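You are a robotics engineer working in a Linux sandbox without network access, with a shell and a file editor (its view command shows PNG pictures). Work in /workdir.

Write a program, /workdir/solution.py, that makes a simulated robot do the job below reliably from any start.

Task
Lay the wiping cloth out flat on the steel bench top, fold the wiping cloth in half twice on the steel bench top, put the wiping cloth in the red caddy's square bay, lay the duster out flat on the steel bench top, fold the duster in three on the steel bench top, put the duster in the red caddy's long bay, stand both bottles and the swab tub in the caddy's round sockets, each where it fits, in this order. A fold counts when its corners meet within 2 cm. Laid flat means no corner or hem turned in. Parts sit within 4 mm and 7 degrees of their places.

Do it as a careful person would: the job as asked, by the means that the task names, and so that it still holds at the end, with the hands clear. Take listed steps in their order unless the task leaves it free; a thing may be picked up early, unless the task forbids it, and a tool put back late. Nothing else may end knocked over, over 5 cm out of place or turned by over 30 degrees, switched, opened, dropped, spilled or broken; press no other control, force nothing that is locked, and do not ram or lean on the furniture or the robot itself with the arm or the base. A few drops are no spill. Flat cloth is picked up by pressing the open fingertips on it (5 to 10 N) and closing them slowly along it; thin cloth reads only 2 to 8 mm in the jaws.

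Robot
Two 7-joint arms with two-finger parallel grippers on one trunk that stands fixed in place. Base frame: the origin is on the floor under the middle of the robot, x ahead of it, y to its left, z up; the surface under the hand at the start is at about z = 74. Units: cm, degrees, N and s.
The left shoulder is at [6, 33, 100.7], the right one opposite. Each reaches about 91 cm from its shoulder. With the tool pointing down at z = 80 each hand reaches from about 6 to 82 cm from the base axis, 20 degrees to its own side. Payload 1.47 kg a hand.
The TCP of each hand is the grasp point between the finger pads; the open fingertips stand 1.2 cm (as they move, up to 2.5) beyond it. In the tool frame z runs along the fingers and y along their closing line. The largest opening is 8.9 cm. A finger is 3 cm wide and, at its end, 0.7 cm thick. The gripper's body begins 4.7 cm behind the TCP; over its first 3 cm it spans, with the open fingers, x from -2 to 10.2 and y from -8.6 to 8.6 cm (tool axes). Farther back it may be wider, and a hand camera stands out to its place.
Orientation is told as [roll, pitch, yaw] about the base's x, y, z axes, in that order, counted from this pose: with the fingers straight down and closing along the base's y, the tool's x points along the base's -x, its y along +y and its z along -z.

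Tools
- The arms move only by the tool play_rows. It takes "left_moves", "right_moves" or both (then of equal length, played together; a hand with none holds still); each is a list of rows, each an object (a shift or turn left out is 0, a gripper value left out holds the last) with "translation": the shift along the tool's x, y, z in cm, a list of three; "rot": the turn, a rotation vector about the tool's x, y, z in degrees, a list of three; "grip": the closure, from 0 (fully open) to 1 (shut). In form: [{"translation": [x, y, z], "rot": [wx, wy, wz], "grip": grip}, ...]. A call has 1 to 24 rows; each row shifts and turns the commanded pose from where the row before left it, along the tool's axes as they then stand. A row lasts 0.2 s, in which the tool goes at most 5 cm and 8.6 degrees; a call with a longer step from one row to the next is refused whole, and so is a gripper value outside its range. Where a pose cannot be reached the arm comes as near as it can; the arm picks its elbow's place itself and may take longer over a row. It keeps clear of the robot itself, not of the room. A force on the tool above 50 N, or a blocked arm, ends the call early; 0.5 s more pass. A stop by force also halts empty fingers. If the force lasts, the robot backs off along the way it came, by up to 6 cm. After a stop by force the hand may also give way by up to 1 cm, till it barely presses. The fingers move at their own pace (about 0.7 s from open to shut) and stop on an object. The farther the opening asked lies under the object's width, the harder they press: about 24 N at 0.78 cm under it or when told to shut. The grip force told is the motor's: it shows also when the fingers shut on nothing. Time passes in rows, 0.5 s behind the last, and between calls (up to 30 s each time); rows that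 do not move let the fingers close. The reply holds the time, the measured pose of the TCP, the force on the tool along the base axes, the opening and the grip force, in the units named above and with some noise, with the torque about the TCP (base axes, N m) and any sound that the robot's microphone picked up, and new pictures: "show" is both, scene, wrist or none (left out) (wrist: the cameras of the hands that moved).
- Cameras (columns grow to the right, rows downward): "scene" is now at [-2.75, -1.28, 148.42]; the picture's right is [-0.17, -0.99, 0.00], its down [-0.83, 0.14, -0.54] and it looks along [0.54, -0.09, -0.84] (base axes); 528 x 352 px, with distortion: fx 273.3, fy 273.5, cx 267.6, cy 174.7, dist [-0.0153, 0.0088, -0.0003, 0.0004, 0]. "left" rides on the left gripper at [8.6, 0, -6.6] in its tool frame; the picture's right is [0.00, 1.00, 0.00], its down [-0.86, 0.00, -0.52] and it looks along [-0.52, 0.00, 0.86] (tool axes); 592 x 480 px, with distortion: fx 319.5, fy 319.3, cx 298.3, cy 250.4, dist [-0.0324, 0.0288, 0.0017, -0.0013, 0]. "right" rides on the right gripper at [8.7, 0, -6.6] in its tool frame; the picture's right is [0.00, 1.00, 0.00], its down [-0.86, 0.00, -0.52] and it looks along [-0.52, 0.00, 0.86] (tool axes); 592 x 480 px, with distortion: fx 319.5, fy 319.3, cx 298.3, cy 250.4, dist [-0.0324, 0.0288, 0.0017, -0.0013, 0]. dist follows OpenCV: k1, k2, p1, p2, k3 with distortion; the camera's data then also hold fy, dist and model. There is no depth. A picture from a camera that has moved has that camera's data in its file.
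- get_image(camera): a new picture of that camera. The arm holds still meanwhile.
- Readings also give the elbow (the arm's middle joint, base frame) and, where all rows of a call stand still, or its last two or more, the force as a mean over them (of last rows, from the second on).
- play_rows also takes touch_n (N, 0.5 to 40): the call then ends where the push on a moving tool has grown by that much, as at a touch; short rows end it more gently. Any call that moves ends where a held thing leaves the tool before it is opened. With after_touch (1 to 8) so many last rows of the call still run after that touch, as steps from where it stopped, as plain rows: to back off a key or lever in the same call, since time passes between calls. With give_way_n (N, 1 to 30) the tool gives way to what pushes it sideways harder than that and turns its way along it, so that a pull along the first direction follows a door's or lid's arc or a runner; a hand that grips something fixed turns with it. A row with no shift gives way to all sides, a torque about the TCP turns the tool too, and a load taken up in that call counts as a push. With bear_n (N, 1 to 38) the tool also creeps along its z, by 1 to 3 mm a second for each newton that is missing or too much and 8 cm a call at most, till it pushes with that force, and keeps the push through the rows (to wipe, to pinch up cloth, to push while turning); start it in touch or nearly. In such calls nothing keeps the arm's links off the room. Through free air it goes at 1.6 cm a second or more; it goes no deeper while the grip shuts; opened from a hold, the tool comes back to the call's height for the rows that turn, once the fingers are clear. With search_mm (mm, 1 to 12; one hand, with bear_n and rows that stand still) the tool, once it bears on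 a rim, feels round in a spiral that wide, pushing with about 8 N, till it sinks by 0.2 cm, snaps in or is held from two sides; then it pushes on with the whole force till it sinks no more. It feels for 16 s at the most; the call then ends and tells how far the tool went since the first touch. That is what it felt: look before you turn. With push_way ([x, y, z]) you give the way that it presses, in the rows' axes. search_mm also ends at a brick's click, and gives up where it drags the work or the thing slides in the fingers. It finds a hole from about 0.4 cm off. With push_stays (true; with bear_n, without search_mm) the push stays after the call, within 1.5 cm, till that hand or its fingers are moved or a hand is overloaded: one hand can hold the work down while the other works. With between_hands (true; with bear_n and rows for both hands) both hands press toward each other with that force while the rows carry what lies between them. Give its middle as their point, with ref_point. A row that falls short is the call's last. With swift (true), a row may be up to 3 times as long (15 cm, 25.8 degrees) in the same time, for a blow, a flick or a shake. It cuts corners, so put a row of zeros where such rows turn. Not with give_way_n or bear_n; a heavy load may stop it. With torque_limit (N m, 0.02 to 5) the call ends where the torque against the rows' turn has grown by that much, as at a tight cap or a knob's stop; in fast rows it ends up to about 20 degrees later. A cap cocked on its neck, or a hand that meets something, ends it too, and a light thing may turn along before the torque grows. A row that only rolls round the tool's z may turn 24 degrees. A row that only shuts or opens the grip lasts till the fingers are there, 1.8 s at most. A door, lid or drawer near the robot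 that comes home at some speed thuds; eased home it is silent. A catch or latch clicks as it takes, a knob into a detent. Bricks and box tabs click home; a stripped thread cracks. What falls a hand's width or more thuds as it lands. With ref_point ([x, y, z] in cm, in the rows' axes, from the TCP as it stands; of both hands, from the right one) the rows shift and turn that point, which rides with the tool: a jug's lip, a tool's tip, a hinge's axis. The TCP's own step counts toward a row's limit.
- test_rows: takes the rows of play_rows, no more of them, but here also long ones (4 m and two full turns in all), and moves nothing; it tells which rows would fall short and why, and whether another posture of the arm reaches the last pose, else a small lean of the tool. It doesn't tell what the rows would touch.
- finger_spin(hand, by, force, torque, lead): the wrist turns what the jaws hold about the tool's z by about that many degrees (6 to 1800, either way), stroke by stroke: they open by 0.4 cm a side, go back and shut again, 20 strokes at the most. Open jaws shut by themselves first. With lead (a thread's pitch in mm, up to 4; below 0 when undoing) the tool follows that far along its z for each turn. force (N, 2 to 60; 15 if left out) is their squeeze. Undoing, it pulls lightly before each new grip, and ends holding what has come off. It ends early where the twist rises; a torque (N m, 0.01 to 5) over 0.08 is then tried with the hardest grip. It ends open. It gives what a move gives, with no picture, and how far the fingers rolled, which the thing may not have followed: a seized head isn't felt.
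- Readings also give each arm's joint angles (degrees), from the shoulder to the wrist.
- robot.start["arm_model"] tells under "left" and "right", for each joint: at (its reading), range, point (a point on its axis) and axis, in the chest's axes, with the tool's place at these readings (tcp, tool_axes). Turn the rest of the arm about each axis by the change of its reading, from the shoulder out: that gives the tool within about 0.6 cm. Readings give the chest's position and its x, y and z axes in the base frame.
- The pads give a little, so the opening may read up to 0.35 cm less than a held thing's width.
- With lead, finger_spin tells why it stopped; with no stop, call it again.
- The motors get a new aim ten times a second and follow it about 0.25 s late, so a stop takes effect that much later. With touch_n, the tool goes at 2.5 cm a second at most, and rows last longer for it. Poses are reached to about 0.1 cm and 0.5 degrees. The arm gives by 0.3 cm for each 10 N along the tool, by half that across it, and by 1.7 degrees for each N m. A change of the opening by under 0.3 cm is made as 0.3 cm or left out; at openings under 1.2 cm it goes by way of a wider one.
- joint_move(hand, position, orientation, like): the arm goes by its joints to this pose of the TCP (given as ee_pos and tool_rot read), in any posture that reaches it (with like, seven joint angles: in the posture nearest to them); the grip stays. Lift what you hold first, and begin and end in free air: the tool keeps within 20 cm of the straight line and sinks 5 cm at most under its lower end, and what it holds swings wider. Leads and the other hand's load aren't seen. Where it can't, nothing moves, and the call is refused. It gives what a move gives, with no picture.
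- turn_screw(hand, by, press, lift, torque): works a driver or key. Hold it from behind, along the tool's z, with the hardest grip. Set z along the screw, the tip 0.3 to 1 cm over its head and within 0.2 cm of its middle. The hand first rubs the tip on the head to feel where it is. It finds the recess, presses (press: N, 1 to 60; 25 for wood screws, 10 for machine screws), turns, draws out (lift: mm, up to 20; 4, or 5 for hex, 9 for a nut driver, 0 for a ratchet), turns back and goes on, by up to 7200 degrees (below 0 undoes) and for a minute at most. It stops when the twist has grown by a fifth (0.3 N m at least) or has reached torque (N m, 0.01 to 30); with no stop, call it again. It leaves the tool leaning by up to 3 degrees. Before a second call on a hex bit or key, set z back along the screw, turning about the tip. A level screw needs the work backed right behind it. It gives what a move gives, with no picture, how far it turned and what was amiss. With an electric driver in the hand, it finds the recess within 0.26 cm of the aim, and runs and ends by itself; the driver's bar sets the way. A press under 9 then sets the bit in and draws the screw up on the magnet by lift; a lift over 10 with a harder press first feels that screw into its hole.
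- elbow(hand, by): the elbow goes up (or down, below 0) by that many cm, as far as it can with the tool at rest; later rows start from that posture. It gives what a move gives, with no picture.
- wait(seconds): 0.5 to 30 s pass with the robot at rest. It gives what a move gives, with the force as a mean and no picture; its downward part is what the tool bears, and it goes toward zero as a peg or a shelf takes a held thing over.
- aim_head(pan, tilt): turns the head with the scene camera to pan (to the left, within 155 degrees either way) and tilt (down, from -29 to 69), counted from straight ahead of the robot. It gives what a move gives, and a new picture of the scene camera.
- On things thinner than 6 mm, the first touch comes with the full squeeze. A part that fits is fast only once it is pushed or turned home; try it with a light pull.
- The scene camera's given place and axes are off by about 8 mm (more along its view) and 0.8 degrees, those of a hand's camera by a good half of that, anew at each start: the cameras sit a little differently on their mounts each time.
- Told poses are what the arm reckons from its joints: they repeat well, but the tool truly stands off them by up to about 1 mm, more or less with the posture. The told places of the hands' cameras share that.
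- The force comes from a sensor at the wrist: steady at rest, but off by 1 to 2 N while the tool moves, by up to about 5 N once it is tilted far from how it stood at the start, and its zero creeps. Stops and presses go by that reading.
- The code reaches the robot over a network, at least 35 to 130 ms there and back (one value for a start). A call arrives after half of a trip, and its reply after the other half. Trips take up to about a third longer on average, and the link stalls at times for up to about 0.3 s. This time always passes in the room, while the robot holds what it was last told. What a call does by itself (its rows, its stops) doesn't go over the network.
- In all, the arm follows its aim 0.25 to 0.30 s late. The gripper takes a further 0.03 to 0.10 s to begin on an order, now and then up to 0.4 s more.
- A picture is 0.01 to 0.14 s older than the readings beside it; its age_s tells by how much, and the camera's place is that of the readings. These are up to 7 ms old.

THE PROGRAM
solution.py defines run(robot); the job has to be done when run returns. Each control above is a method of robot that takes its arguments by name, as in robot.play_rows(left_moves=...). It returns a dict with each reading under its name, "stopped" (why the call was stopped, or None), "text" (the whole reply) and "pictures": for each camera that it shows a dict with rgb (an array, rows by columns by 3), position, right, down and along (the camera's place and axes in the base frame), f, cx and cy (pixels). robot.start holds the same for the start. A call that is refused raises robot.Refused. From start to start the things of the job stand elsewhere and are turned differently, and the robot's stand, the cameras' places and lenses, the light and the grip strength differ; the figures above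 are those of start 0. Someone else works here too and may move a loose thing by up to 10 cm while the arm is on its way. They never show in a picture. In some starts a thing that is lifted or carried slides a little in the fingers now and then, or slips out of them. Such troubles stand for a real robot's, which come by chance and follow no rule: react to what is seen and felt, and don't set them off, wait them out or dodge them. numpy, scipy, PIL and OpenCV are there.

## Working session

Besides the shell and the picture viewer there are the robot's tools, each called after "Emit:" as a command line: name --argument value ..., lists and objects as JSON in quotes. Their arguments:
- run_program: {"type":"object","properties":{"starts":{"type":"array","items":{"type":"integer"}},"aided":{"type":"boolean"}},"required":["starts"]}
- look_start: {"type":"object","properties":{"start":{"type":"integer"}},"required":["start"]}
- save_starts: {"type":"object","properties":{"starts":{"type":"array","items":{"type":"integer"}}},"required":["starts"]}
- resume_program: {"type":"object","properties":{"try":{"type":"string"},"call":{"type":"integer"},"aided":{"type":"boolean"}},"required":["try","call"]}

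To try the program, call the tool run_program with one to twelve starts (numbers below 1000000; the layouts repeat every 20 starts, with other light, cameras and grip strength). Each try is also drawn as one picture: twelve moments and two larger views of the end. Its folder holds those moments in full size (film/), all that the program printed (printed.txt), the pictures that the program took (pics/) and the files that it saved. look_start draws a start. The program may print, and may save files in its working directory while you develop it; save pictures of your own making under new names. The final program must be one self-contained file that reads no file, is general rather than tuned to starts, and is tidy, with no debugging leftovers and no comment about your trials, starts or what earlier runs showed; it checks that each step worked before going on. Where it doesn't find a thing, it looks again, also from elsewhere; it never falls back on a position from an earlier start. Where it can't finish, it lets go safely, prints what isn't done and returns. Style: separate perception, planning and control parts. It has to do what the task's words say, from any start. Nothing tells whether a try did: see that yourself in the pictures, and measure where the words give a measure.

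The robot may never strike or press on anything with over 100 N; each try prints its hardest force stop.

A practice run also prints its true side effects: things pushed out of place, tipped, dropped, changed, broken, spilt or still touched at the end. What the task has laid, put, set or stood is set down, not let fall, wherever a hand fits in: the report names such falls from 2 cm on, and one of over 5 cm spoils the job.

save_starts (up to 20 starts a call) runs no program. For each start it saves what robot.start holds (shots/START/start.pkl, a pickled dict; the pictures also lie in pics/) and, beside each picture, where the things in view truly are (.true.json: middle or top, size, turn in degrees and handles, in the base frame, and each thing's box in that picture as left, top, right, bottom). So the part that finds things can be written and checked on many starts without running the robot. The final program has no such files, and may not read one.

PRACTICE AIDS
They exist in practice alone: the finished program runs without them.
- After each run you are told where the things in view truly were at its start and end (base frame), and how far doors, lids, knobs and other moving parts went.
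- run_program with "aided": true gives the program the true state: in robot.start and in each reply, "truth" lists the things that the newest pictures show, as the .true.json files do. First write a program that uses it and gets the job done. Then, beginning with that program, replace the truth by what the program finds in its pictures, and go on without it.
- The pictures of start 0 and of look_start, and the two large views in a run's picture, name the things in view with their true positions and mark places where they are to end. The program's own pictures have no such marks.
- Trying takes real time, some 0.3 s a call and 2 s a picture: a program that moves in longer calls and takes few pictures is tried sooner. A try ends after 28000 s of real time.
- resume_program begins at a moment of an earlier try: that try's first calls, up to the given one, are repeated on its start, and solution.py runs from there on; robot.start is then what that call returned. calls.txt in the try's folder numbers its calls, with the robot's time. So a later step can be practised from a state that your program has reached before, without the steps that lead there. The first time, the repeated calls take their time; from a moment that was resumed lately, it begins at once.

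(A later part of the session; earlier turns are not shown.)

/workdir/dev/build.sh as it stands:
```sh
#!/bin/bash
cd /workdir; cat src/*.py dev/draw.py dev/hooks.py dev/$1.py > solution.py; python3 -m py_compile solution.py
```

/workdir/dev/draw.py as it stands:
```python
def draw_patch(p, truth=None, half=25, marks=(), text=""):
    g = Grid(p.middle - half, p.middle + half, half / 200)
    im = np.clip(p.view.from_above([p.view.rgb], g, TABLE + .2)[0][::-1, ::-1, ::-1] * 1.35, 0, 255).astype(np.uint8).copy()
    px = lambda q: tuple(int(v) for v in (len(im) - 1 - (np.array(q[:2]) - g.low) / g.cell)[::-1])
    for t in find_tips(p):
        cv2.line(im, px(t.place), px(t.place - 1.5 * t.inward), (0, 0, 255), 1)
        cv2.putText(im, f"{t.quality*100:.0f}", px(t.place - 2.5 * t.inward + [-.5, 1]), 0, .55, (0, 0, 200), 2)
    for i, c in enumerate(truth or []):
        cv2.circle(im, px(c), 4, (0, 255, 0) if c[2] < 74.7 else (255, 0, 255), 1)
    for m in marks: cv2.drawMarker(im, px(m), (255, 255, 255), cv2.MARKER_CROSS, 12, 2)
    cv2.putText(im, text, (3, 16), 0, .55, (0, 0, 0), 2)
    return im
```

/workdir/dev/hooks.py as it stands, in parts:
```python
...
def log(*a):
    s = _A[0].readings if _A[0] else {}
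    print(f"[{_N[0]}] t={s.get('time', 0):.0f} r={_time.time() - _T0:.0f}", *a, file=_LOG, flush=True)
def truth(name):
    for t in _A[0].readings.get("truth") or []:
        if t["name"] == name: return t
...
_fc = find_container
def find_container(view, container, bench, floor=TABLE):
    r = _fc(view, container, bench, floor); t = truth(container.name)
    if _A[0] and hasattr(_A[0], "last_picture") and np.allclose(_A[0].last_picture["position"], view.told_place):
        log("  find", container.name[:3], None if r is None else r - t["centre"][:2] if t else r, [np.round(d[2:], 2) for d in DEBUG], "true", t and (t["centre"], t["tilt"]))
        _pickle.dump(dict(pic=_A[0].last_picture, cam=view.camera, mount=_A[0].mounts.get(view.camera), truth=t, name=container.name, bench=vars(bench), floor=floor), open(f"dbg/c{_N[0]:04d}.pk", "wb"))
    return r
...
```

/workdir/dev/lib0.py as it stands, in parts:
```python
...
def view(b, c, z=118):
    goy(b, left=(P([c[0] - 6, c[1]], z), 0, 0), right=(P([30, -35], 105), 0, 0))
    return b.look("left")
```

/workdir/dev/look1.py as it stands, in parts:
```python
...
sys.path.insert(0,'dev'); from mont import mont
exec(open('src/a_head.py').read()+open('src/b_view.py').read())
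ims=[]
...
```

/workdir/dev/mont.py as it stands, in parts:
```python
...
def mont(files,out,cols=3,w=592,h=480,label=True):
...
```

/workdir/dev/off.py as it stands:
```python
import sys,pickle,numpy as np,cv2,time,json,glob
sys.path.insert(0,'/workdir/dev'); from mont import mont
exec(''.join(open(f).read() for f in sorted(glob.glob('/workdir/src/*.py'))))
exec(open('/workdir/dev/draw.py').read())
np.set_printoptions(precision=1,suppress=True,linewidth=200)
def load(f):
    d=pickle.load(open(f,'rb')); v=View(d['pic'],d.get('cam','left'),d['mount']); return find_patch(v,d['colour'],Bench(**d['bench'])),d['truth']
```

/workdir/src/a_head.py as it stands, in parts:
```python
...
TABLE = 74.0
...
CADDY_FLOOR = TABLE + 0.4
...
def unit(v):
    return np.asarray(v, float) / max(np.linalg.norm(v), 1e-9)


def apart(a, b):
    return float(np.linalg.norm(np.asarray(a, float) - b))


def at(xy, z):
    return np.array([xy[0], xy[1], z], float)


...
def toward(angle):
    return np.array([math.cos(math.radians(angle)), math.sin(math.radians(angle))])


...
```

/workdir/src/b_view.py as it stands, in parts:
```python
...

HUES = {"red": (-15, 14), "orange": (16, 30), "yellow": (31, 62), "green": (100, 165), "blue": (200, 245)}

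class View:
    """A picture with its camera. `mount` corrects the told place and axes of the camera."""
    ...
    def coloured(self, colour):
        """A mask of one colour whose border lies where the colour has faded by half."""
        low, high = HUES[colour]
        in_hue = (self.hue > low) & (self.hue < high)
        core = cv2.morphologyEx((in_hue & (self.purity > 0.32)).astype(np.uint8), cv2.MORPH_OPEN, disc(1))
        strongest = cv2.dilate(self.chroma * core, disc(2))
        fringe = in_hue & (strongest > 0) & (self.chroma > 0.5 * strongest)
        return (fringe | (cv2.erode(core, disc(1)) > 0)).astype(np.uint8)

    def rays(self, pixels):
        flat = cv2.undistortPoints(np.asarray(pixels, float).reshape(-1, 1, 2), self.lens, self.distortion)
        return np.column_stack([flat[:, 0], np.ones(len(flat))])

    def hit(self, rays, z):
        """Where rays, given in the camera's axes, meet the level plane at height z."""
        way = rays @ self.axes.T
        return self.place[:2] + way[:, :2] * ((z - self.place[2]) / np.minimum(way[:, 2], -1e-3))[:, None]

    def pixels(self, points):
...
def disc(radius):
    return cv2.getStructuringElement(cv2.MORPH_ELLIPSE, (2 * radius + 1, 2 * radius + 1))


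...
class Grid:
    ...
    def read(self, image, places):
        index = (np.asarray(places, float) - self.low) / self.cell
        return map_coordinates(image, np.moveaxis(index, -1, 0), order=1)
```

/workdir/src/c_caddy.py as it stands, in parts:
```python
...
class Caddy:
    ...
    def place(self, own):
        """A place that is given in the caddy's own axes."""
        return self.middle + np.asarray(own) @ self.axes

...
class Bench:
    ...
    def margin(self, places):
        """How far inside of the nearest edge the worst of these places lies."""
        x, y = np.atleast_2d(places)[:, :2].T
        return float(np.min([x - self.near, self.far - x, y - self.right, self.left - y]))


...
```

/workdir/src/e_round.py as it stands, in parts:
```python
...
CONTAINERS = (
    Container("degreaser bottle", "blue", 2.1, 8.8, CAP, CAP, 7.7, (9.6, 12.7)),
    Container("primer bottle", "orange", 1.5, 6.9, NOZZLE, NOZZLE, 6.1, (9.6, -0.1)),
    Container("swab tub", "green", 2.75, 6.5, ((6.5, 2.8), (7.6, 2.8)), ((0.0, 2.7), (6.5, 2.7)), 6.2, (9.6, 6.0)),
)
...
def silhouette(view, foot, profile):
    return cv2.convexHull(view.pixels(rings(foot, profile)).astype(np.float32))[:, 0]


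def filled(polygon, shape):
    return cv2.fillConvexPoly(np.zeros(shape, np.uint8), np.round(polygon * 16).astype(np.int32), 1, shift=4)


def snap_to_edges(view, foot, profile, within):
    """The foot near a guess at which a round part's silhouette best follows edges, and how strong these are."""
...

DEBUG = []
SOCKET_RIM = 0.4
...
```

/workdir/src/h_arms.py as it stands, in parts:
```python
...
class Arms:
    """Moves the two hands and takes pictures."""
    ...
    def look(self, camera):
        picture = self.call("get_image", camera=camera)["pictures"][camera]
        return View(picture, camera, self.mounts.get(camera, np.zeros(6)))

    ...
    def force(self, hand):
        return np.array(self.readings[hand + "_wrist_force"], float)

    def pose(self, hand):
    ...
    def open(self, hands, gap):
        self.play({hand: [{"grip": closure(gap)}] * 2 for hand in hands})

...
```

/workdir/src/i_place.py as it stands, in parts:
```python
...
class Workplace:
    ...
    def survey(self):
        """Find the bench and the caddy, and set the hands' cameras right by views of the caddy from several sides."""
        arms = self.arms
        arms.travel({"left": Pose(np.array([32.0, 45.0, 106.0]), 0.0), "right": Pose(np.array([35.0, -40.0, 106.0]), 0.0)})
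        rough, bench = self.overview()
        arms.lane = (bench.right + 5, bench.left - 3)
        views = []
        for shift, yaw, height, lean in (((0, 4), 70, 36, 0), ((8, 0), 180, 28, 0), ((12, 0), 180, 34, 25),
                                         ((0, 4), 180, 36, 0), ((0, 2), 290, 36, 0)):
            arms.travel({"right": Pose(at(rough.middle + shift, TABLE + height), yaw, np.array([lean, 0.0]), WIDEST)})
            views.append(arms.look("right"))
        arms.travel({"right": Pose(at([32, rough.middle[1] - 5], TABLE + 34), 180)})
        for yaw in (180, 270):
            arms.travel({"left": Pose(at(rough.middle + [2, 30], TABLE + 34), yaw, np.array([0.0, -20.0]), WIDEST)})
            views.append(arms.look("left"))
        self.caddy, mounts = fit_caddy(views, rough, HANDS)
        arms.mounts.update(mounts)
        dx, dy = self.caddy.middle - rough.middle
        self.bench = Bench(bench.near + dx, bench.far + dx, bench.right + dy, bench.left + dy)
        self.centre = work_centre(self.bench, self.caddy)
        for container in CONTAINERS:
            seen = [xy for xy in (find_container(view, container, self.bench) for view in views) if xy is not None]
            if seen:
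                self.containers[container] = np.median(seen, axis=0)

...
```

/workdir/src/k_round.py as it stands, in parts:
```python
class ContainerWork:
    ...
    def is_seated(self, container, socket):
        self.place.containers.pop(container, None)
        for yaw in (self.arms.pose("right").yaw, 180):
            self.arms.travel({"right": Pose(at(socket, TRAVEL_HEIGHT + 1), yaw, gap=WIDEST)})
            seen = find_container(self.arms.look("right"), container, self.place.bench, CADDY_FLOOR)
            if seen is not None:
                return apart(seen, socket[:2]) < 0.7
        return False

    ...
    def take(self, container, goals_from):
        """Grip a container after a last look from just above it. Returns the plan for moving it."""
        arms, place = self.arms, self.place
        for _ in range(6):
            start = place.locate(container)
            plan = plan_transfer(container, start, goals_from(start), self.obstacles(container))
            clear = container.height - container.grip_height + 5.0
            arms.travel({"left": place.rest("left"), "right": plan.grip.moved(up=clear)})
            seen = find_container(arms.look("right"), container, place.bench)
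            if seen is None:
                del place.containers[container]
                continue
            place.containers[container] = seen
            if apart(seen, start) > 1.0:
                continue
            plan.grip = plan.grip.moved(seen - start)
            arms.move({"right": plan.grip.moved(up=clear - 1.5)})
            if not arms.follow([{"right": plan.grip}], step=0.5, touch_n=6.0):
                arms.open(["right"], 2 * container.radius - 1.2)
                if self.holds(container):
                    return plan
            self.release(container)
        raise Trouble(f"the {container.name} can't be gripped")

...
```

```bash
cd /workdir; cat runs/028_start11/log.txt runs/028_start17/log.txt | cut -c1-260
```

```text
[23] t=36 r=33   find deg [0.29 0.03] [array([0.85, 0.97])] true ([68.2, -0.8, 79.8], 0)
[23] t=36 r=33   find pri [ 0.24 -0.04] [array([0.75, 0.92])] true ([84.9, -23.4, 79.0], 0)
[23] t=36 r=33   find swa [ 0.25 -0.2 ] [array([0.83, 0.68])] true ([76.8, -26.6, 77.8], 0)
[23] t=36 r=33 surveyed Caddy(middle=array([ 55.47, -29.43]), turn=-0.0926896921981329, half=array([15.87, 16.27])) [55.5, -29.5, 75.5] {'degreaser bottle': array([68.28, -0.69]), 'primer bottle': array([ 84.92, -23.38]), 'swab tub': array([ 76.95, -26.57])}
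[25] t=40 r=36   find deg [-0.06 -0.06] [array([0.82, 0.96])] true ([68.2, -0.8, 79.8], 0)
[32] t=58 r=49 set_down deg True calls 2 off [-0.03 -0.01  0.01] w 4.1 F [0.6 0.2 1.4] lean 12 yaw 147
[37] t=65 r=54 caddy Caddy(middle=array([ 55.49, -29.48]), turn=-0.03999297818498258, half=array([15.87, 16.27]))
[42] t=72 r=62   find deg [-0.07  0.01] [array([0.73, 0.98])] true ([79.5, -36.5, 79.8], 0)
[52] t=109 r=110 set_down deg True calls 5 off [ 0.25 -0.49  0.  ] w 4.1 F [0.4 0.4 1.3] lean 12 yaw 270
[56] t=113 r=115   find deg [ 0.03 -0.12] [array([0.85, 0.94])] true ([65.3, -17.1, 80.2], 0)
[61] t=120 r=124   find pri [-0.   -0.02] [array([0.74, 0.98])] true ([84.9, -23.4, 79.0], 0)
[68] t=139 r=144 set_down pri True calls 2 off [-0.04 -0.07  0.06] w 2.95 F [0.6 0.3 1.8] lean 24 yaw 270
[72] t=144 r=149   find pri [-0.1   0.02] [array([0.67, 0.98])] true ([65.2, -29.8, 79.4], 0)
[77] t=150 r=156   find swa [-0.21 -0.03] [array([0.91, 0.24])] true ([76.8, -26.6, 77.8], 0)
[84] t=166 r=174 set_down swa True calls 2 off [ 0.05  0.02 -0.06] w 5.44 F [0.1 0.  0.6] lean 6 yaw 90
[88] t=170 r=178   find swa None [] true ([65.3, -23.8, 78.2], 0)
[91] t=173 r=182   find swa None [] true ([65.3, -23.8, 78.2], 0)
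[93] t=175 r=184   find swa None [] true ([65.3, -23.8, 78.2], 0)
[95] t=178 r=186   find swa None [] true ([65.3, -23.8, 78.2], 0)
[97] t=181 r=189   find swa None [] true ([65.3, -23.8, 78.2], 0)
[99] t=183 r=191   find swa None [] true ([65.3, -23.8, 78.2], 0)
[101] t=186 r=194   find swa None [] true ([65.3, -23.8, 78.2], 0)
[103] t=188 r=197   find swa None [] true ([65.3, -23.8, 78.2], 0)
[103] t=188 r=197 TROUBLE the swab tub isn't seen standing
[103] t=188 r=197 DONE ['degreaser bottle', 'primer bottle']
[23] t=34 r=30   find deg [-0.08 -0.16] [array([0.82, 0.96])] true ([66.5, -9.4, 79.8], 0)
[23] t=34 r=30   find pri [-0.02 -0.02] [array([0.76, 0.92])] true ([67.1, -27.2, 79.0], 0)
[23] t=34 r=30   find swa None [] true ([82.2, -17.6, 77.8], 0)
[23] t=34 r=30 surveyed Caddy(middle=array([ 45.55, -34.53]), turn=-0.17168759058336472, half=array([15.77, 16.17])) [45.5, -34.5, 75.5] {'degreaser bottle': array([66.51, -9.56]), 'primer bottle': array([ 67.11, -27.21]), 'swab tub': array([ 82.33, -17.55])}
[25] t=38 r=33   find deg [ 0.05 -0.18] [array([0.92, 0.97])] true ([66.5, -9.4, 79.8], 0)
[32] t=54 r=46 set_down deg True calls 2 off [0.   0.03 0.07] w 4.15 F [-0.3 -0.2  0.3] lean 0 yaw 177
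[36] t=59 r=50 caddy Caddy(middle=array([ 45.51, -34.52]), turn=-0.10224666191952086, half=array([15.77, 16.17]))
[40] t=64 r=54   find deg [-0.03 -0.12] [array([0.95, 0.96])] true ([69.5, -36.7, 79.8], 0)
[47] t=80 r=72 set_down deg True calls 2 off [0.09 0.06 0.14] w 4.15 F [ 0.2 -0.2  0.3] lean 0 yaw 270
[51] t=84 r=77   find deg [ 0.13 -0.03] [array([0.97, 0.94])] true ([55.2, -21.9, 80.2], 0)
[56] t=91 r=83   find pri [-0.1  -0.11] [array([0.85, 0.98])] true ([67.1, -27.2, 79.0], 0)
[66] t=127 r=141 set_down pri True calls 5 off [-0.22 -0.66 -0.02] w 2.95 F [0.7 0.4 1.4] lean 0 yaw 90
[70] t=131 r=146   find pri [-0.07 -0.02] [array([0.79, 0.98])] true ([54.9, -35.5, 79.4], 0)
[73] t=135 r=151   find pri [-0.02 -0.1 ] [array([0.89, 0.98])] true ([54.9, -35.5, 79.4], 0)
[81] t=142 r=162   find pri [-0.25 -0.07] [array([0.75, 0.98])] true ([54.9, -35.5, 79.4], 0)
[88] t=157 r=176 set_down pri True calls 2 off [-0.04  0.16  1.51] w 2.95 F [-0.5  2.2  1.2] lean 0 yaw 88
[92] t=161 r=181   find pri [-0.12 -0.01] [array([0.76, 0.95])] true ([55.0, -35.5, 79.4], 0)
[97] t=168 r=188   find swa None [] true ([82.2, -17.6, 77.8], 0)
[100] t=172 r=191   find swa [0.04 0.04] [array([0.75, 0.65])] true ([82.2, -17.6, 77.8], 0)
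[102] t=175 r=194   find swa None [] true ([82.2, -17.6, 77.8], 0)
[105] t=179 r=199   find swa [0.04 0.02] [array([0.76, 0.65])] true ([82.2, -17.6, 77.8], 0)
[107] t=182 r=202   find swa None [] true ([82.2, -17.6, 77.8], 0)
[110] t=185 r=206   find swa [0.02 0.02] [array([0.76, 0.64])] true ([82.2, -17.6, 77.8], 0)
[112] t=188 r=209   find swa None [] true ([82.2, -17.6, 77.8], 0)
[115] t=192 r=214   find swa [0.05 0.02] [array([0.75, 0.64])] true ([82.2, -17.6, 77.8], 0)
[117] t=195 r=217   find swa None [] true ([82.2, -17.6, 77.8], 0)
[120] t=199 r=221   find swa [0.05 0.03] [array([0.74, 0.64])] true ([82.2, -17.6, 77.8], 0)
[122] t=202 r=225   find swa None [] true ([82.2, -17.6, 77.8], 0)
[122] t=202 r=225 TROUBLE the swab tub can't be gripped
[122] t=202 r=225 DONE ['degreaser bottle', 'primer bottle']
```

```bash
cd /workdir; cat > /tmp/a.py <<'E'
exec(open('dev/off.py').read())
ims=[]
for f in ['028_start11/dbg/c0088','028_start11/dbg/c0091','028_start17/dbg/c0102','028_start17/dbg/c0097','028_start11/dbg/c0077','028_start17/dbg/c0070']:
    d=pickle.load(open(f'runs/{f}.pk','rb')); ims.append(np.asarray(d['pic']['rgb'])[...,::-1].copy())
mont(ims,'pics/m.png',3,592,480)
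E
python3 /tmp/a.py; sed -n 42,53p runs/028_start11/calls.txt | cut -c1-300;  sed -n 58,67p runs/028_start17/calls.txt | cut -c1-300
```

```text
42 71.6 s get_image
43 72.7 s play_rows
44 76.3 s play_rows
45 77.8 s play_rows
46 79.2 s play_rows
47 84.7 s play_rows
48 85.5 s play_rows
49 88.0 s play_rows
50 106.6 s play_rows
51 107.6 s play_rows
52 108.7 s play_rows
53 109.9 s play_rows
58 96.7 s play_rows
59 98.1 s play_rows
60 99.5 s play_rows
61 103.3 s play_rows
62 104.2 s play_rows
63 106.5 s play_rows
64 125.2 s play_rows
65 126.0 s play_rows
66 127.0 s play_rows
67 128.2 s play_rows
```

View /workdir/pics/m.png

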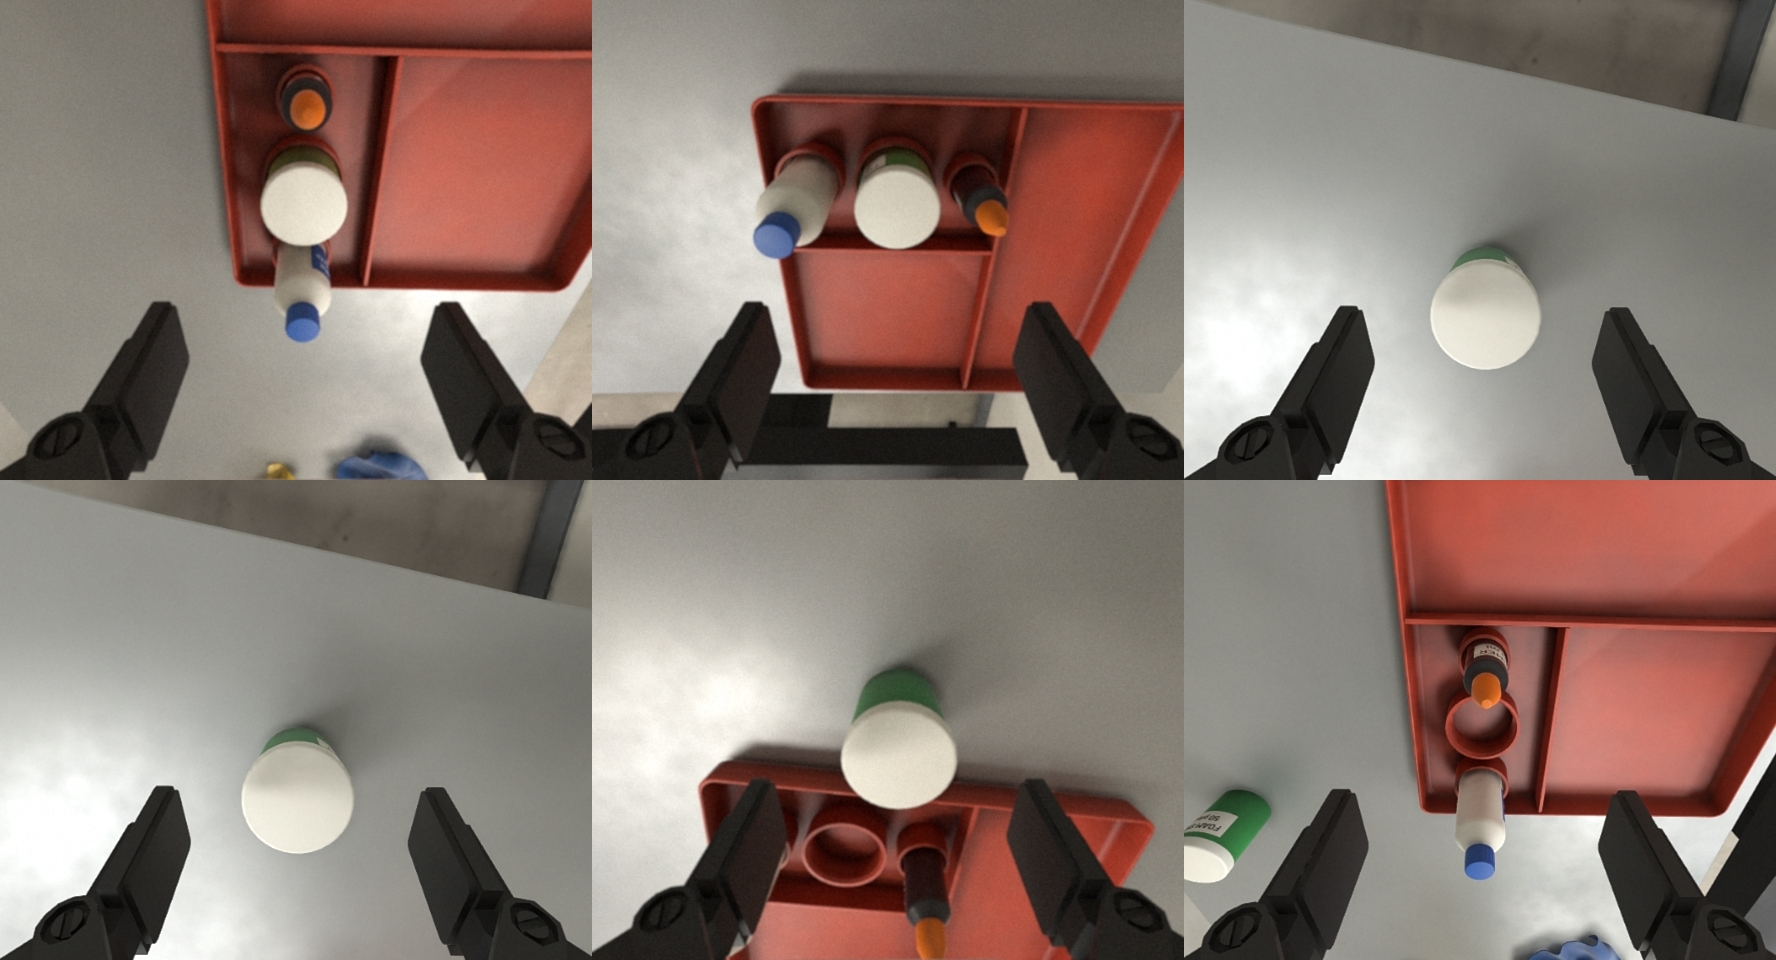

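```bash
cd /workdir; python3 - <<'E'
s=open('src/e_round.py').read()
a=s.index('def find_container'); b=s.index('DEBUG = []')
s=s[:a]+'''def top_at(view, container, foot, within):
    """The foot of a container whose cap or lid shows near a guess, with the strength of the evidence, or None."""
    foot, contrast = snap_to_edges(view, foot, container.top, within)
    outline = silhouette(view, foot, container.top)
    if outline.min() < 2 or outline[:, 0].max() > view.bright.shape[1] - 3 or contrast < 0.5:
        return None
    top = filled(outline, view.bright.shape)
    if container.paint == container.top:
        mask = view.coloured(container.colour)
        around = cv2.dilate(top, disc(5)) - cv2.dilate(top, disc(2))
        plain = mask[top > 0].mean() > 0.75 and mask[around > 0].mean() < 0.25
    else:
        lid = cv2.erode(top, disc(3)) > 0
        plain = np.percentile(view.bright[lid], 15) > view.level and np.percentile(view.purity[lid], 85) < 0.25
    DEBUG.append((0, 0, contrast, plain))
    return (contrast, tuple(foot[:2])) if plain else None


def find_container(view, container, bench, near=None):
    """Where a container stands, or None. It is looked for at a foot `near`, then wherever its colour shows."""
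    DEBUG.clear()
    expected = near is not None and top_at(view, container, near, 1.2)
    if expected:
        return np.array(expected[1])
    mask = cv2.morphologyEx(view.coloured(container.colour), cv2.MORPH_CLOSE, disc(1))
    _, _, sizes, middles = cv2.connectedComponentsWithStats(mask)
    lidded, found = container.paint != container.top, []
    for size, middle in zip(sizes[1:, cv2.CC_STAT_AREA], middles[1:]):
        foot = at(view.hit(view.rays(middle), TABLE + (container.paint[0][0] + container.paint[-1][0]) / 2)[0], TABLE)
        whole = cv2.contourArea(silhouette(view, foot, container.paint))
        if bench.margin(foot) > -3 and max(15, 0 if lidded else 0.6 * whole) < size < 1.5 * whole:
            found.append(top_at(view, container, foot, 4.4 if lidded else 0.6))
    return np.array(max(filter(None, found))[1]) if any(found) else None


'''+s[b:]
open('src/e_round.py','w').write(s)
s=open('src/b_view.py').read()
s=s.replace('''HUES = {"red": (-15, 14), "orange": (16, 30), "yellow": (31, 62), "green": (100, 165), "blue": (200, 245)}''','''# Lowest and highest hue, and least purity.
COLOURS = {"red": (-15, 14, 0.32), "orange": (16, 30, 0.32), "yellow": (31, 62, 0.32), "green": (75, 165, 0.2),
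           "blue": (200, 245, 0.32)}''').replace("low, high = HUES[colour]","low, high, purity = COLOURS[colour]").replace("(self.purity > 0.32)","(self.purity > purity)")
open('src/b_view.py','w').write(s)
s=open('src/k_round.py').read()
s=s.replace('container, self.place.bench, CADDY_FLOOR)','container, self.place.bench, socket)').replace('seen = find_container(arms.look("right"), container, place.bench)','seen = find_container(arms.look("right"), container, place.bench, at(start, TABLE))')
open('src/k_round.py','w').write(s)
s=open('dev/hooks.py').read()
s=s.replace("def find_container(view, container, bench, floor=TABLE):\n    r = _fc(view, container, bench, floor)","def find_container(view, container, bench, near=None):\n    r = _fc(view, container, bench, near)").replace("floor=floor)","near=near)")
s+='''
_fs = find_socket
def find_socket(view, container, near, within):
    r = _fs(view, container, near, within); t = truth("caddy")
    log("  socket", container.name[:3], r is not None and r - near, "vs true", t and r is not None and (r - t["centre"][:2], t["yaw"]), DEBUG); return r
_f3 = Arms.follow
def _follow3(self, wp, *a, **k):
    r = _f3(self, wp, *a, **k)
    if k.get("touch_n") == 3.0: log("    touch", "over goal", round(self.pose("right").tip[2] - wp[-1]["right"].tip[2] - 1.2, 2), "F", self.force("right"), "T", np.array(self.readings["right_torque"]))
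    return r
Arms.follow = _follow3
'''
open('dev/hooks.py','w').write(s)
E
cat > /tmp/a.py <<'E'
exec(open('dev/off.py').read())
np.set_printoptions(precision=2)
C={c.name:c for c in CONTAINERS}
for f in sorted(glob.glob('runs/028_start*/dbg/c*.pk')):
    d=pickle.load(open(f,'rb')); v=View(d['pic'],d['cam'],d['mount']); c=C[d['name']]; t=np.array(d['truth']['centre']); foot=at(t,t[2]-c.height/2); b=Bench(**d['bench'])
    if c.name!='swab tub': continue
    o=f[5:]+' '+c.name[:3]
    for near in (None,foot+[.4,.3,0],foot+[6,3,0],foot+[-2,-2,0]):
        p=find_container(v,c,b,near); o+=f" | {None if p is None else p-t[:2]} {[(round(float(x[2]),2),int(x[3])) for x in DEBUG]}"
    print(o)
L=pickle.load(open('dev/layouts.pkl','rb')); M=pickle.load(open('dev/cal012.pkl','rb')); ims=[]
for s in M:
    d=pickle.load(open(f'runs/012_start{s}/shots.pkl','rb')); b=L[s]['bench']; bench=Bench(b[0]-35,b[0]+35,b[1]-64,b[1]+64); o=str(s)
    for k in (0,4,5,6,7,8):
        sh=d['shots'][k]; v=View(sh['pic'],sh['cam'],M[s][1][sh['cam']]); o+=' |'
        for c in CONTAINERS:
            p=find_container(v,c,bench); uv=v.pixels(np.array([at(L[s][c.name],74+c.paint[0][0]),at(L[s][c.name],74+c.height)]))
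            inv=(uv>15).all() and (uv<[575,465]).all()
            o+=' '+(f"{apart(p,L[s][c.name]):.1f}" if p is not None else (f'MISS{[(round(float(x[2]),2),int(x[3])) for x in DEBUG]}' if inv else '-'))
    print(o)
E
python3 /tmp/a.py
```

```text
028_start11/dbg/c0023.pk swa | [ 0.25 -0.19] [(0.83, 1)] | [ 0.24 -0.18] [(0.83, 1)] | [ 0.25 -0.19] [(0.83, 1)] | [-0.04 -0.04] [(0.71, 1)]
028_start11/dbg/c0077.pk swa | [-0.21 -0.02] [(0.92, 1)] | [-0.2  -0.02] [(0.92, 1)] | [-0.21 -0.02] [(0.92, 1)] | [-0.21 -0.02] [(0.92, 1)]
028_start11/dbg/c0088.pk swa | None [] | [-0.02  0.04] [(0.97, 1)] | None [] | None []
028_start11/dbg/c0091.pk swa | [-0.39 -0.02] [(0.89, 1)] | [-0.14 -0.02] [(0.99, 1)] | [-0.39 -0.02] [(0.89, 1)] | [-0.39 -0.02] [(0.89, 1)]
028_start11/dbg/c0093.pk swa | None [] | [-0.18  0.12] [(1.06, 1)] | None [(0.52, 0)] | None []
028_start11/dbg/c0095.pk swa | None [] | None [(0.77, 0)] | None [] | None []
028_start11/dbg/c0097.pk swa | [-0.22  0.43] [(1.01, 1)] | [-0.14  0.2 ] [(1.03, 1)] | [-0.22  0.43] [(0.53, 0), (1.01, 1)] | [-0.22  0.43] [(1.01, 1)]
028_start11/dbg/c0099.pk swa | [-0.51 -0.01] [(1.05, 1)] | [-0.3   0.02] [(1.06, 1)] | [-0.51 -0.01] [(1.05, 1)] | [-0.28 -0.24] [(0.81, 1)]
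028_start11/dbg/c0101.pk swa | [-0.04 -0.5 ] [(0.95, 1), (0.95, 1)] | [-0.04 -0.22] [(0.96, 1)] | [-0.04 -0.5 ] [(0.95, 1), (0.95, 1)] | [-0.04 -0.5 ] [(0.95, 1), (0.95, 1)]
028_start11/dbg/c0103.pk swa | None [] | [-0.04  0.08] [(1.1, 1)] | None [] | None []
028_start17/dbg/c0023.pk swa | None [] | None [] | None [] | None []
028_start17/dbg/c0097.pk swa | [ 0.01 -0.16] [(0.54, 1)] | [ 0.   -0.16] [(0.53, 1)] | [ 0.01 -0.16] [(0.54, 1)] | [ 0.01 -0.16] [(0.54, 1)]
028_start17/dbg/c0100.pk swa | [0.04 0.04] [(0.75, 1)] | [0.04 0.04] [(0.76, 1)] | [0.04 0.04] [(0.75, 1)] | [0.04 0.04] [(0.75, 1)]
028_start17/dbg/c0102.pk swa | [ 0.06 -0.12] [(0.54, 1)] | [ 0.06 -0.14] [(0.54, 1)] | [ 0.06 -0.12] [(0.54, 1)] | [ 0.06 -0.12] [(0.54, 1)]
028_start17/dbg/c0105.pk swa | [0.05 0.02] [(0.76, 1)] | [0.04 0.02] [(0.76, 1)] | [0.05 0.02] [(0.76, 1)] | [0.05 0.02] [(0.76, 1)]
028_start17/dbg/c0107.pk swa | [ 0.03 -0.12] [(0.53, 1)] | [ 0.04 -0.12] [(0.53, 1)] | [ 0.03 -0.12] [(0.53, 1)] | [ 0.03 -0.12] [(0.53, 1)]
028_start17/dbg/c0110.pk swa | [0.03 0.01] [(0.76, 1)] | [0.02 0.02] [(0.76, 1)] | [0.03 0.01] [(0.76, 1)] | [0.03 0.01] [(0.76, 1)]
028_start17/dbg/c0112.pk swa | [ 0.06 -0.15] [(0.51, 1)] | [ 0.06 -0.16] [(0.51, 1)] | [ 0.06 -0.15] [(0.51, 1)] | [ 0.06 -0.15] [(0.51, 1)]
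028_start17/dbg/c0115.pk swa | [0.05 0.01] [(0.76, 1)] | [0.06 0.02] [(0.75, 1)] | [0.05 0.01] [(0.76, 1)] | [0.05 0.01] [(0.76, 1)]
028_start17/dbg/c0117.pk swa | [ 0.03 -0.14] [(0.54, 1)] | [ 0.02 -0.14] [(0.54, 1)] | [ 0.03 -0.14] [(0.54, 1)] | [ 0.03 -0.14] [(0.54, 1)]
028_start17/dbg/c0120.pk swa | [0.05 0.03] [(0.75, 1)] | [0.04 0.02] [(0.75, 1)] | [0.05 0.03] [(0.75, 1)] | [0.05 0.03] [(0.75, 1)]
028_start17/dbg/c0122.pk swa | [ 0.03 -0.14] [(0.5, 1)] | [ 0.04 -0.14] [(0.51, 1)] | [ 0.03 -0.14] [(0.5, 1)] | [ 0.03 -0.14] [(0.5, 1)]
0 | - 0.3 MISS[(0.72, 0)] | 6.6 - - | 0.0 - 0.2 | 0.2 0.3 0.4 | - - - | 0.2 0.5 0.3
1 | 0.3 0.4 - | 0.2 - 0.2 | 0.3 0.3 0.2 | 0.1 0.1 0.1 | - - - | 0.3 0.5 0.8
2 | 0.3 - 0.3 | 5.8 0.3 0.3 | 0.3 0.1 0.2 | 0.2 - 0.2 | - - - | 0.4 0.2 0.6
9 | 0.1 0.2 0.1 | - 0.2 0.1 | 0.1 0.2 0.1 | 0.2 0.3 0.1 | - - - | 0.1 0.3 0.4
10 | 0.2 - 0.2 | - 0.4 0.3 | - 0.2 0.1 | - 0.1 0.1 | 0.3 - - | 0.3 0.8 0.4
11 | 0.5 0.4 0.3 | - 0.2 0.2 | 0.7 0.1 MISS[] | 0.5 0.1 0.1 | MISS[] - - | 0.3 0.5 0.4
15 | - 0.2 0.4 | 0.3 0.2 - | 0.3 0.3 0.2 | 0.4 0.3 0.5 | - - - | 0.5 0.4 0.3
18 | 0.1 0.2 0.2 | - - 0.2 | 0.1 0.1 0.1 | 0.1 0.1 0.1 | - 0.3 - | 0.3 0.3 0.3
```

```bash
cd /workdir; python3 - <<'E'
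s=open('src/e_round.py').read()
s=s.replace("or contrast < 0.5:","or contrast < 0.42:")
s=s.replace('''        plain = mask[top > 0].mean() > 0.75 and mask[around > 0].mean() < 0.25
''','''        core = view.purity[cv2.erode(top, disc(2)) > 0]
        plain = mask[top > 0].mean() > 0.75 and mask[around > 0].mean() < 0.25 and core.size and np.percentile(core, 10) > 0.42
        DEBUG.append((0, 0, np.percentile(core, 10) if core.size else 0, 9))
''')
s=s.replace('''        plain = np.percentile(view.bright[lid], 15) > view.level and np.percentile(view.purity[lid], 85) < 0.25
''','''        dim, light = np.percentile(view.bright[lid], [20, 80])
        plain = dim > max(0.85 * view.level, 0.75 * light) and np.percentile(view.purity[lid], 85) < 0.25
        DEBUG.append((0, 0, dim / light, dim / view.level * 10))
''')
open('src/e_round.py','w').write(s)
E
cat > /tmp/a.py <<'E'
exec(open('dev/off.py').read())
np.set_printoptions(precision=2)
C={c.name:c for c in CONTAINERS}; rng=np.random.default_rng(0); bad=0;n=0
for f in sorted(glob.glob('runs/028_start*/dbg/c*.pk'))[::2]:
    d=pickle.load(open(f,'rb')); v=View(d['pic'],d['cam'],d['mount']); c=C[d['name']]; t=np.array(d['truth']['centre']); foot=at(t,t[2]-c.height/2); b=Bench(**d['bench'])
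    p=find_container(v,c,b,foot+[.3,.3,0]); print(f[5:],c.name[:3],None if p is None else p-t[:2],[(round(float(x[2]),2),int(x[3])) for x in DEBUG])
    for k in range(12):
        near=foot+at(rng.uniform(1,9)*toward(rng.uniform(0,360)),0); p=find_container(v,c,b,near); n+=1
        if p is not None and apart(p,t[:2])>.6: print('   BAD',near-foot,p-t[:2],[(round(float(x[2]),2),int(x[3])) for x in DEBUG])
L=pickle.load(open('dev/layouts.pkl','rb')); M=pickle.load(open('dev/cal012.pkl','rb')); ims=[]; pur={}
for s in M:
    d=pickle.load(open(f'runs/012_start{s}/shots.pkl','rb')); b=L[s]['bench']; bench=Bench(b[0]-35,b[0]+35,b[1]-64,b[1]+64); o=str(s)
    for k in (0,4,5,6,7,8):
        sh=d['shots'][k]; v=View(sh['pic'],sh['cam'],M[s][1][sh['cam']]); o+=' |'
        for c in CONTAINERS:
            p=find_container(v,c,bench); uv=v.pixels(np.array([at(L[s][c.name],74+c.paint[0][0]),at(L[s][c.name],74+c.height)]))
            inv=(uv>15).all() and (uv<[575,465]).all(); dbg=[(round(float(x[2]),2),int(x[3])) for x in DEBUG]
            if p is not None: pur.setdefault(c.name,[]).append(dbg[0][0])
            o+=' '+(f"{apart(p,L[s][c.name]):.1f}"+(str(dbg) if apart(p,L[s][c.name])>1 else '') if p is not None else (f'MISS{dbg}' if inv else '-'))
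    print(o)
for k in pur: print(k,sorted(pur[k]))
E
python3 /tmp/a.py
```

```text
028_start11/dbg/c0023.pk swa [ 0.24 -0.18] [(0.98, 13), (0.83, 1)]
028_start11/dbg/c0042.pk deg [-0.08  0.  ] [(0.43, 9), (0.74, 1)]
028_start11/dbg/c0061.pk pri [-0.   -0.02] [(0.59, 9), (0.74, 1)]
028_start11/dbg/c0077.pk swa [-0.2  -0.02] [(0.83, 13), (0.92, 1)]
028_start11/dbg/c0091.pk swa [-0.14 -0.02] [(0.94, 13), (0.99, 1)]
028_start11/dbg/c0095.pk swa None [(0.19, 2), (0.77, 0)]
028_start11/dbg/c0099.pk swa [-0.3   0.02] [(0.96, 16), (1.06, 1)]
028_start11/dbg/c0103.pk swa [-0.04  0.08] [(0.95, 14), (1.1, 1)]
028_start17/dbg/c0025.pk deg [ 0.06 -0.18] [(0.47, 9), (0.92, 1)]
028_start17/dbg/c0051.pk deg [ 0.12 -0.04] [(0.56, 9), (0.97, 1)]
028_start17/dbg/c0070.pk pri [-0.06 -0.04] [(0.68, 9), (0.8, 1)]
028_start17/dbg/c0081.pk pri [-0.1  -0.18] [(0.69, 9), (0.83, 1)]
028_start17/dbg/c0097.pk swa [-0.   -0.16] [(0.79, 13), (0.53, 1)]
028_start17/dbg/c0102.pk swa [ 0.06 -0.14] [(0.8, 13), (0.54, 1)]
028_start17/dbg/c0107.pk swa [ 0.04 -0.12] [(0.79, 13), (0.53, 1)]
028_start17/dbg/c0112.pk swa [ 0.06 -0.16] [(0.8, 13), (0.51, 1)]
028_start17/dbg/c0117.pk swa [ 0.02 -0.14] [(0.8, 13), (0.54, 1)]
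028_start17/dbg/c0122.pk swa [ 0.04 -0.14] [(0.8, 13), (0.51, 1)]
0 | - 0.3 MISS[(0.72, 2), (0.72, 0)] | 0.1 - - | 0.0 - 0.2 | 0.2 0.3 0.4 | - - - | 0.2 0.5 0.3
1 | 0.3 0.4 - | 0.2 - 0.2 | 0.3 0.3 0.2 | 0.1 0.1 0.1 | - - - | 0.3 0.5 0.8
2 | 0.3 - 0.3 | - 0.3 0.3 | 0.3 0.1 0.2 | 0.2 - 0.2 | - - - | 0.4 0.2 0.6
9 | 0.1 0.2 0.1 | - 0.2 0.1 | 0.1 0.2 0.1 | 0.2 0.3 0.1 | - - - | 0.1 0.3 0.4
10 | 0.2 - 0.2 | - 0.4 0.3 | - 0.2 0.1 | - 0.1 0.1 | 0.3 - - | 0.3 0.8 0.4
11 | 0.5 0.4 0.3 | - 0.2 0.2 | 0.7 0.1 MISS[] | 0.5 0.1 0.1 | MISS[] - - | 0.3 0.5 0.4
15 | - 0.2 0.4 | 0.3 0.2 - | 0.3 0.3 0.2 | 0.4 0.3 0.5 | - - - | 0.5 0.4 0.3
18 | 0.1 0.2 0.2 | - - 0.2 | 0.1 0.1 0.1 | 0.1 0.1 0.1 | - 0.3 - | 0.3 0.3 0.3
primer bottle [0.62, 0.63, 0.64, 0.66, 0.66, 0.66, 0.66, 0.67, 0.67, 0.68, 0.68, 0.68, 0.68, 0.68, 0.68, 0.68, 0.68, 0.68, 0.68, 0.69, 0.69, 0.69, 0.69, 0.69, 0.7, 0.7, 0.7, 0.7, 0.7, 0.7, 0.71, 0.71, 0.72, 0.72]
degreaser bottle [0.01, 0.01, 0.02, 0.02, 0.05, 0.06, 0.08, 0.27, 0.3, 0.33, 0.37, 0.48, 0.49, 0.5, 0.51, 0.52, 0.52, 0.52, 0.54, 0.54, 0.54, 0.54, 0.55, 0.55, 0.55, 0.56, 0.56, 0.56, 0.57, 0.57, 0.57, 0.6]
swab tub [0.95, 0.95, 0.95, 0.95, 0.96, 0.96, 0.96, 0.96, 0.96, 0.96, 0.96, 0.96, 0.96, 0.96, 0.96, 0.96, 0.96, 0.97, 0.97, 0.97, 0.97, 0.97, 0.97, 0.97, 0.97, 0.97, 0.97, 0.97, 0.97, 0.97, 0.97, 0.97, 0.98, 0.98, 0.98]
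```

```bash
cd /workdir; sed -i 's/np.percentile(core, 10) > 0.42/np.percentile(core, 10) > 0.36/; s/0.75 \* light/0.7 * light/' src/e_round.py; python3 - <<'E'
s=open('/workdir/src/i_place.py').read()
s=s.replace("self.containers[container] = np.median(seen, axis=0)","self.containers[container] = min(seen, key=lambda xy: sum(apart(xy, other) for other in seen))")
open('/workdir/src/i_place.py','w').write(s)
E
cat > /tmp/a.py <<'E'
exec(open('dev/off.py').read())
ims=[]
for dd in sorted(glob.glob('runs/027_start*'),key=lambda d:int(d.split('start')[-1])):
    k=0
    for f in sorted(glob.glob(dd+'/dbg/*.pkl')):
        d=pickle.load(open(f,'rb'))
        if d['colour']!='yellow' or not d['truth']: continue
        C=np.array(d['truth']['own_corners']); o=d['truth']['lies_open']
        if .42<o<.72 and k<1:
            k+=1; p,t=load(f); m=(C[0]+C[2])[:2]/2; n=unit((C[1]+C[3])[:2]/2-m)
            print(f[5:],o,'d02',round(apart(C[0],C[2]),1),'c1',round((C[1,:2]-m)@n,1),round(C[1,2]-74,1),'c3',round((C[3,:2]-m)@n,1),round(C[3,2]-74,1),'d13',round(apart(C[1],C[3]),1))
            ims.append(cv2.imread(f[:-3]+'png'))
mont(ims,'pics/m.png',6,320,320)
E
python3 /tmp/a.py
```

```text
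027_start0/dbg/0041.pkl 0.46 d02 33.3 c1 13.0 0.1 c3 15.0 0.1 d13 8.7
027_start1/dbg/0049.pkl 0.47 d02 36.2 c1 14.5 0.2 c3 13.7 0.1 d13 2.5
027_start2/dbg/0047.pkl 0.69 d02 35.8 c1 17.7 0.1 c3 3.2 0.2 d13 14.7
027_start6/dbg/0040.pkl 0.53 d02 34.7 c1 15.9 0.1 c3 10.9 0.2 d13 4.9
027_start7/dbg/0049.pkl 0.47 d02 34.3 c1 12.4 0.2 c3 13.0 0.4 d13 2.7
027_start8/dbg/0038.pkl 0.6 d02 35.5 c1 14.6 0.1 c3 -0.9 0.1 d13 17.0
027_start13/dbg/0048.pkl 0.49 d02 30.6 c1 14.8 0.1 c3 13.1 0.4 d13 3.1
027_start14/dbg/0041.pkl 0.56 d02 28.9 c1 18.8 0.2 c3 8.6 0.1 d13 10.2
027_start15/dbg/0049.pkl 0.47 d02 35.9 c1 16.1 0.1 c3 13.5 0.3 d13 4.0
027_start16/dbg/0045.pkl 0.65 d02 35.3 c1 16.4 0.1 c3 7.0 0.3 d13 13.7
```

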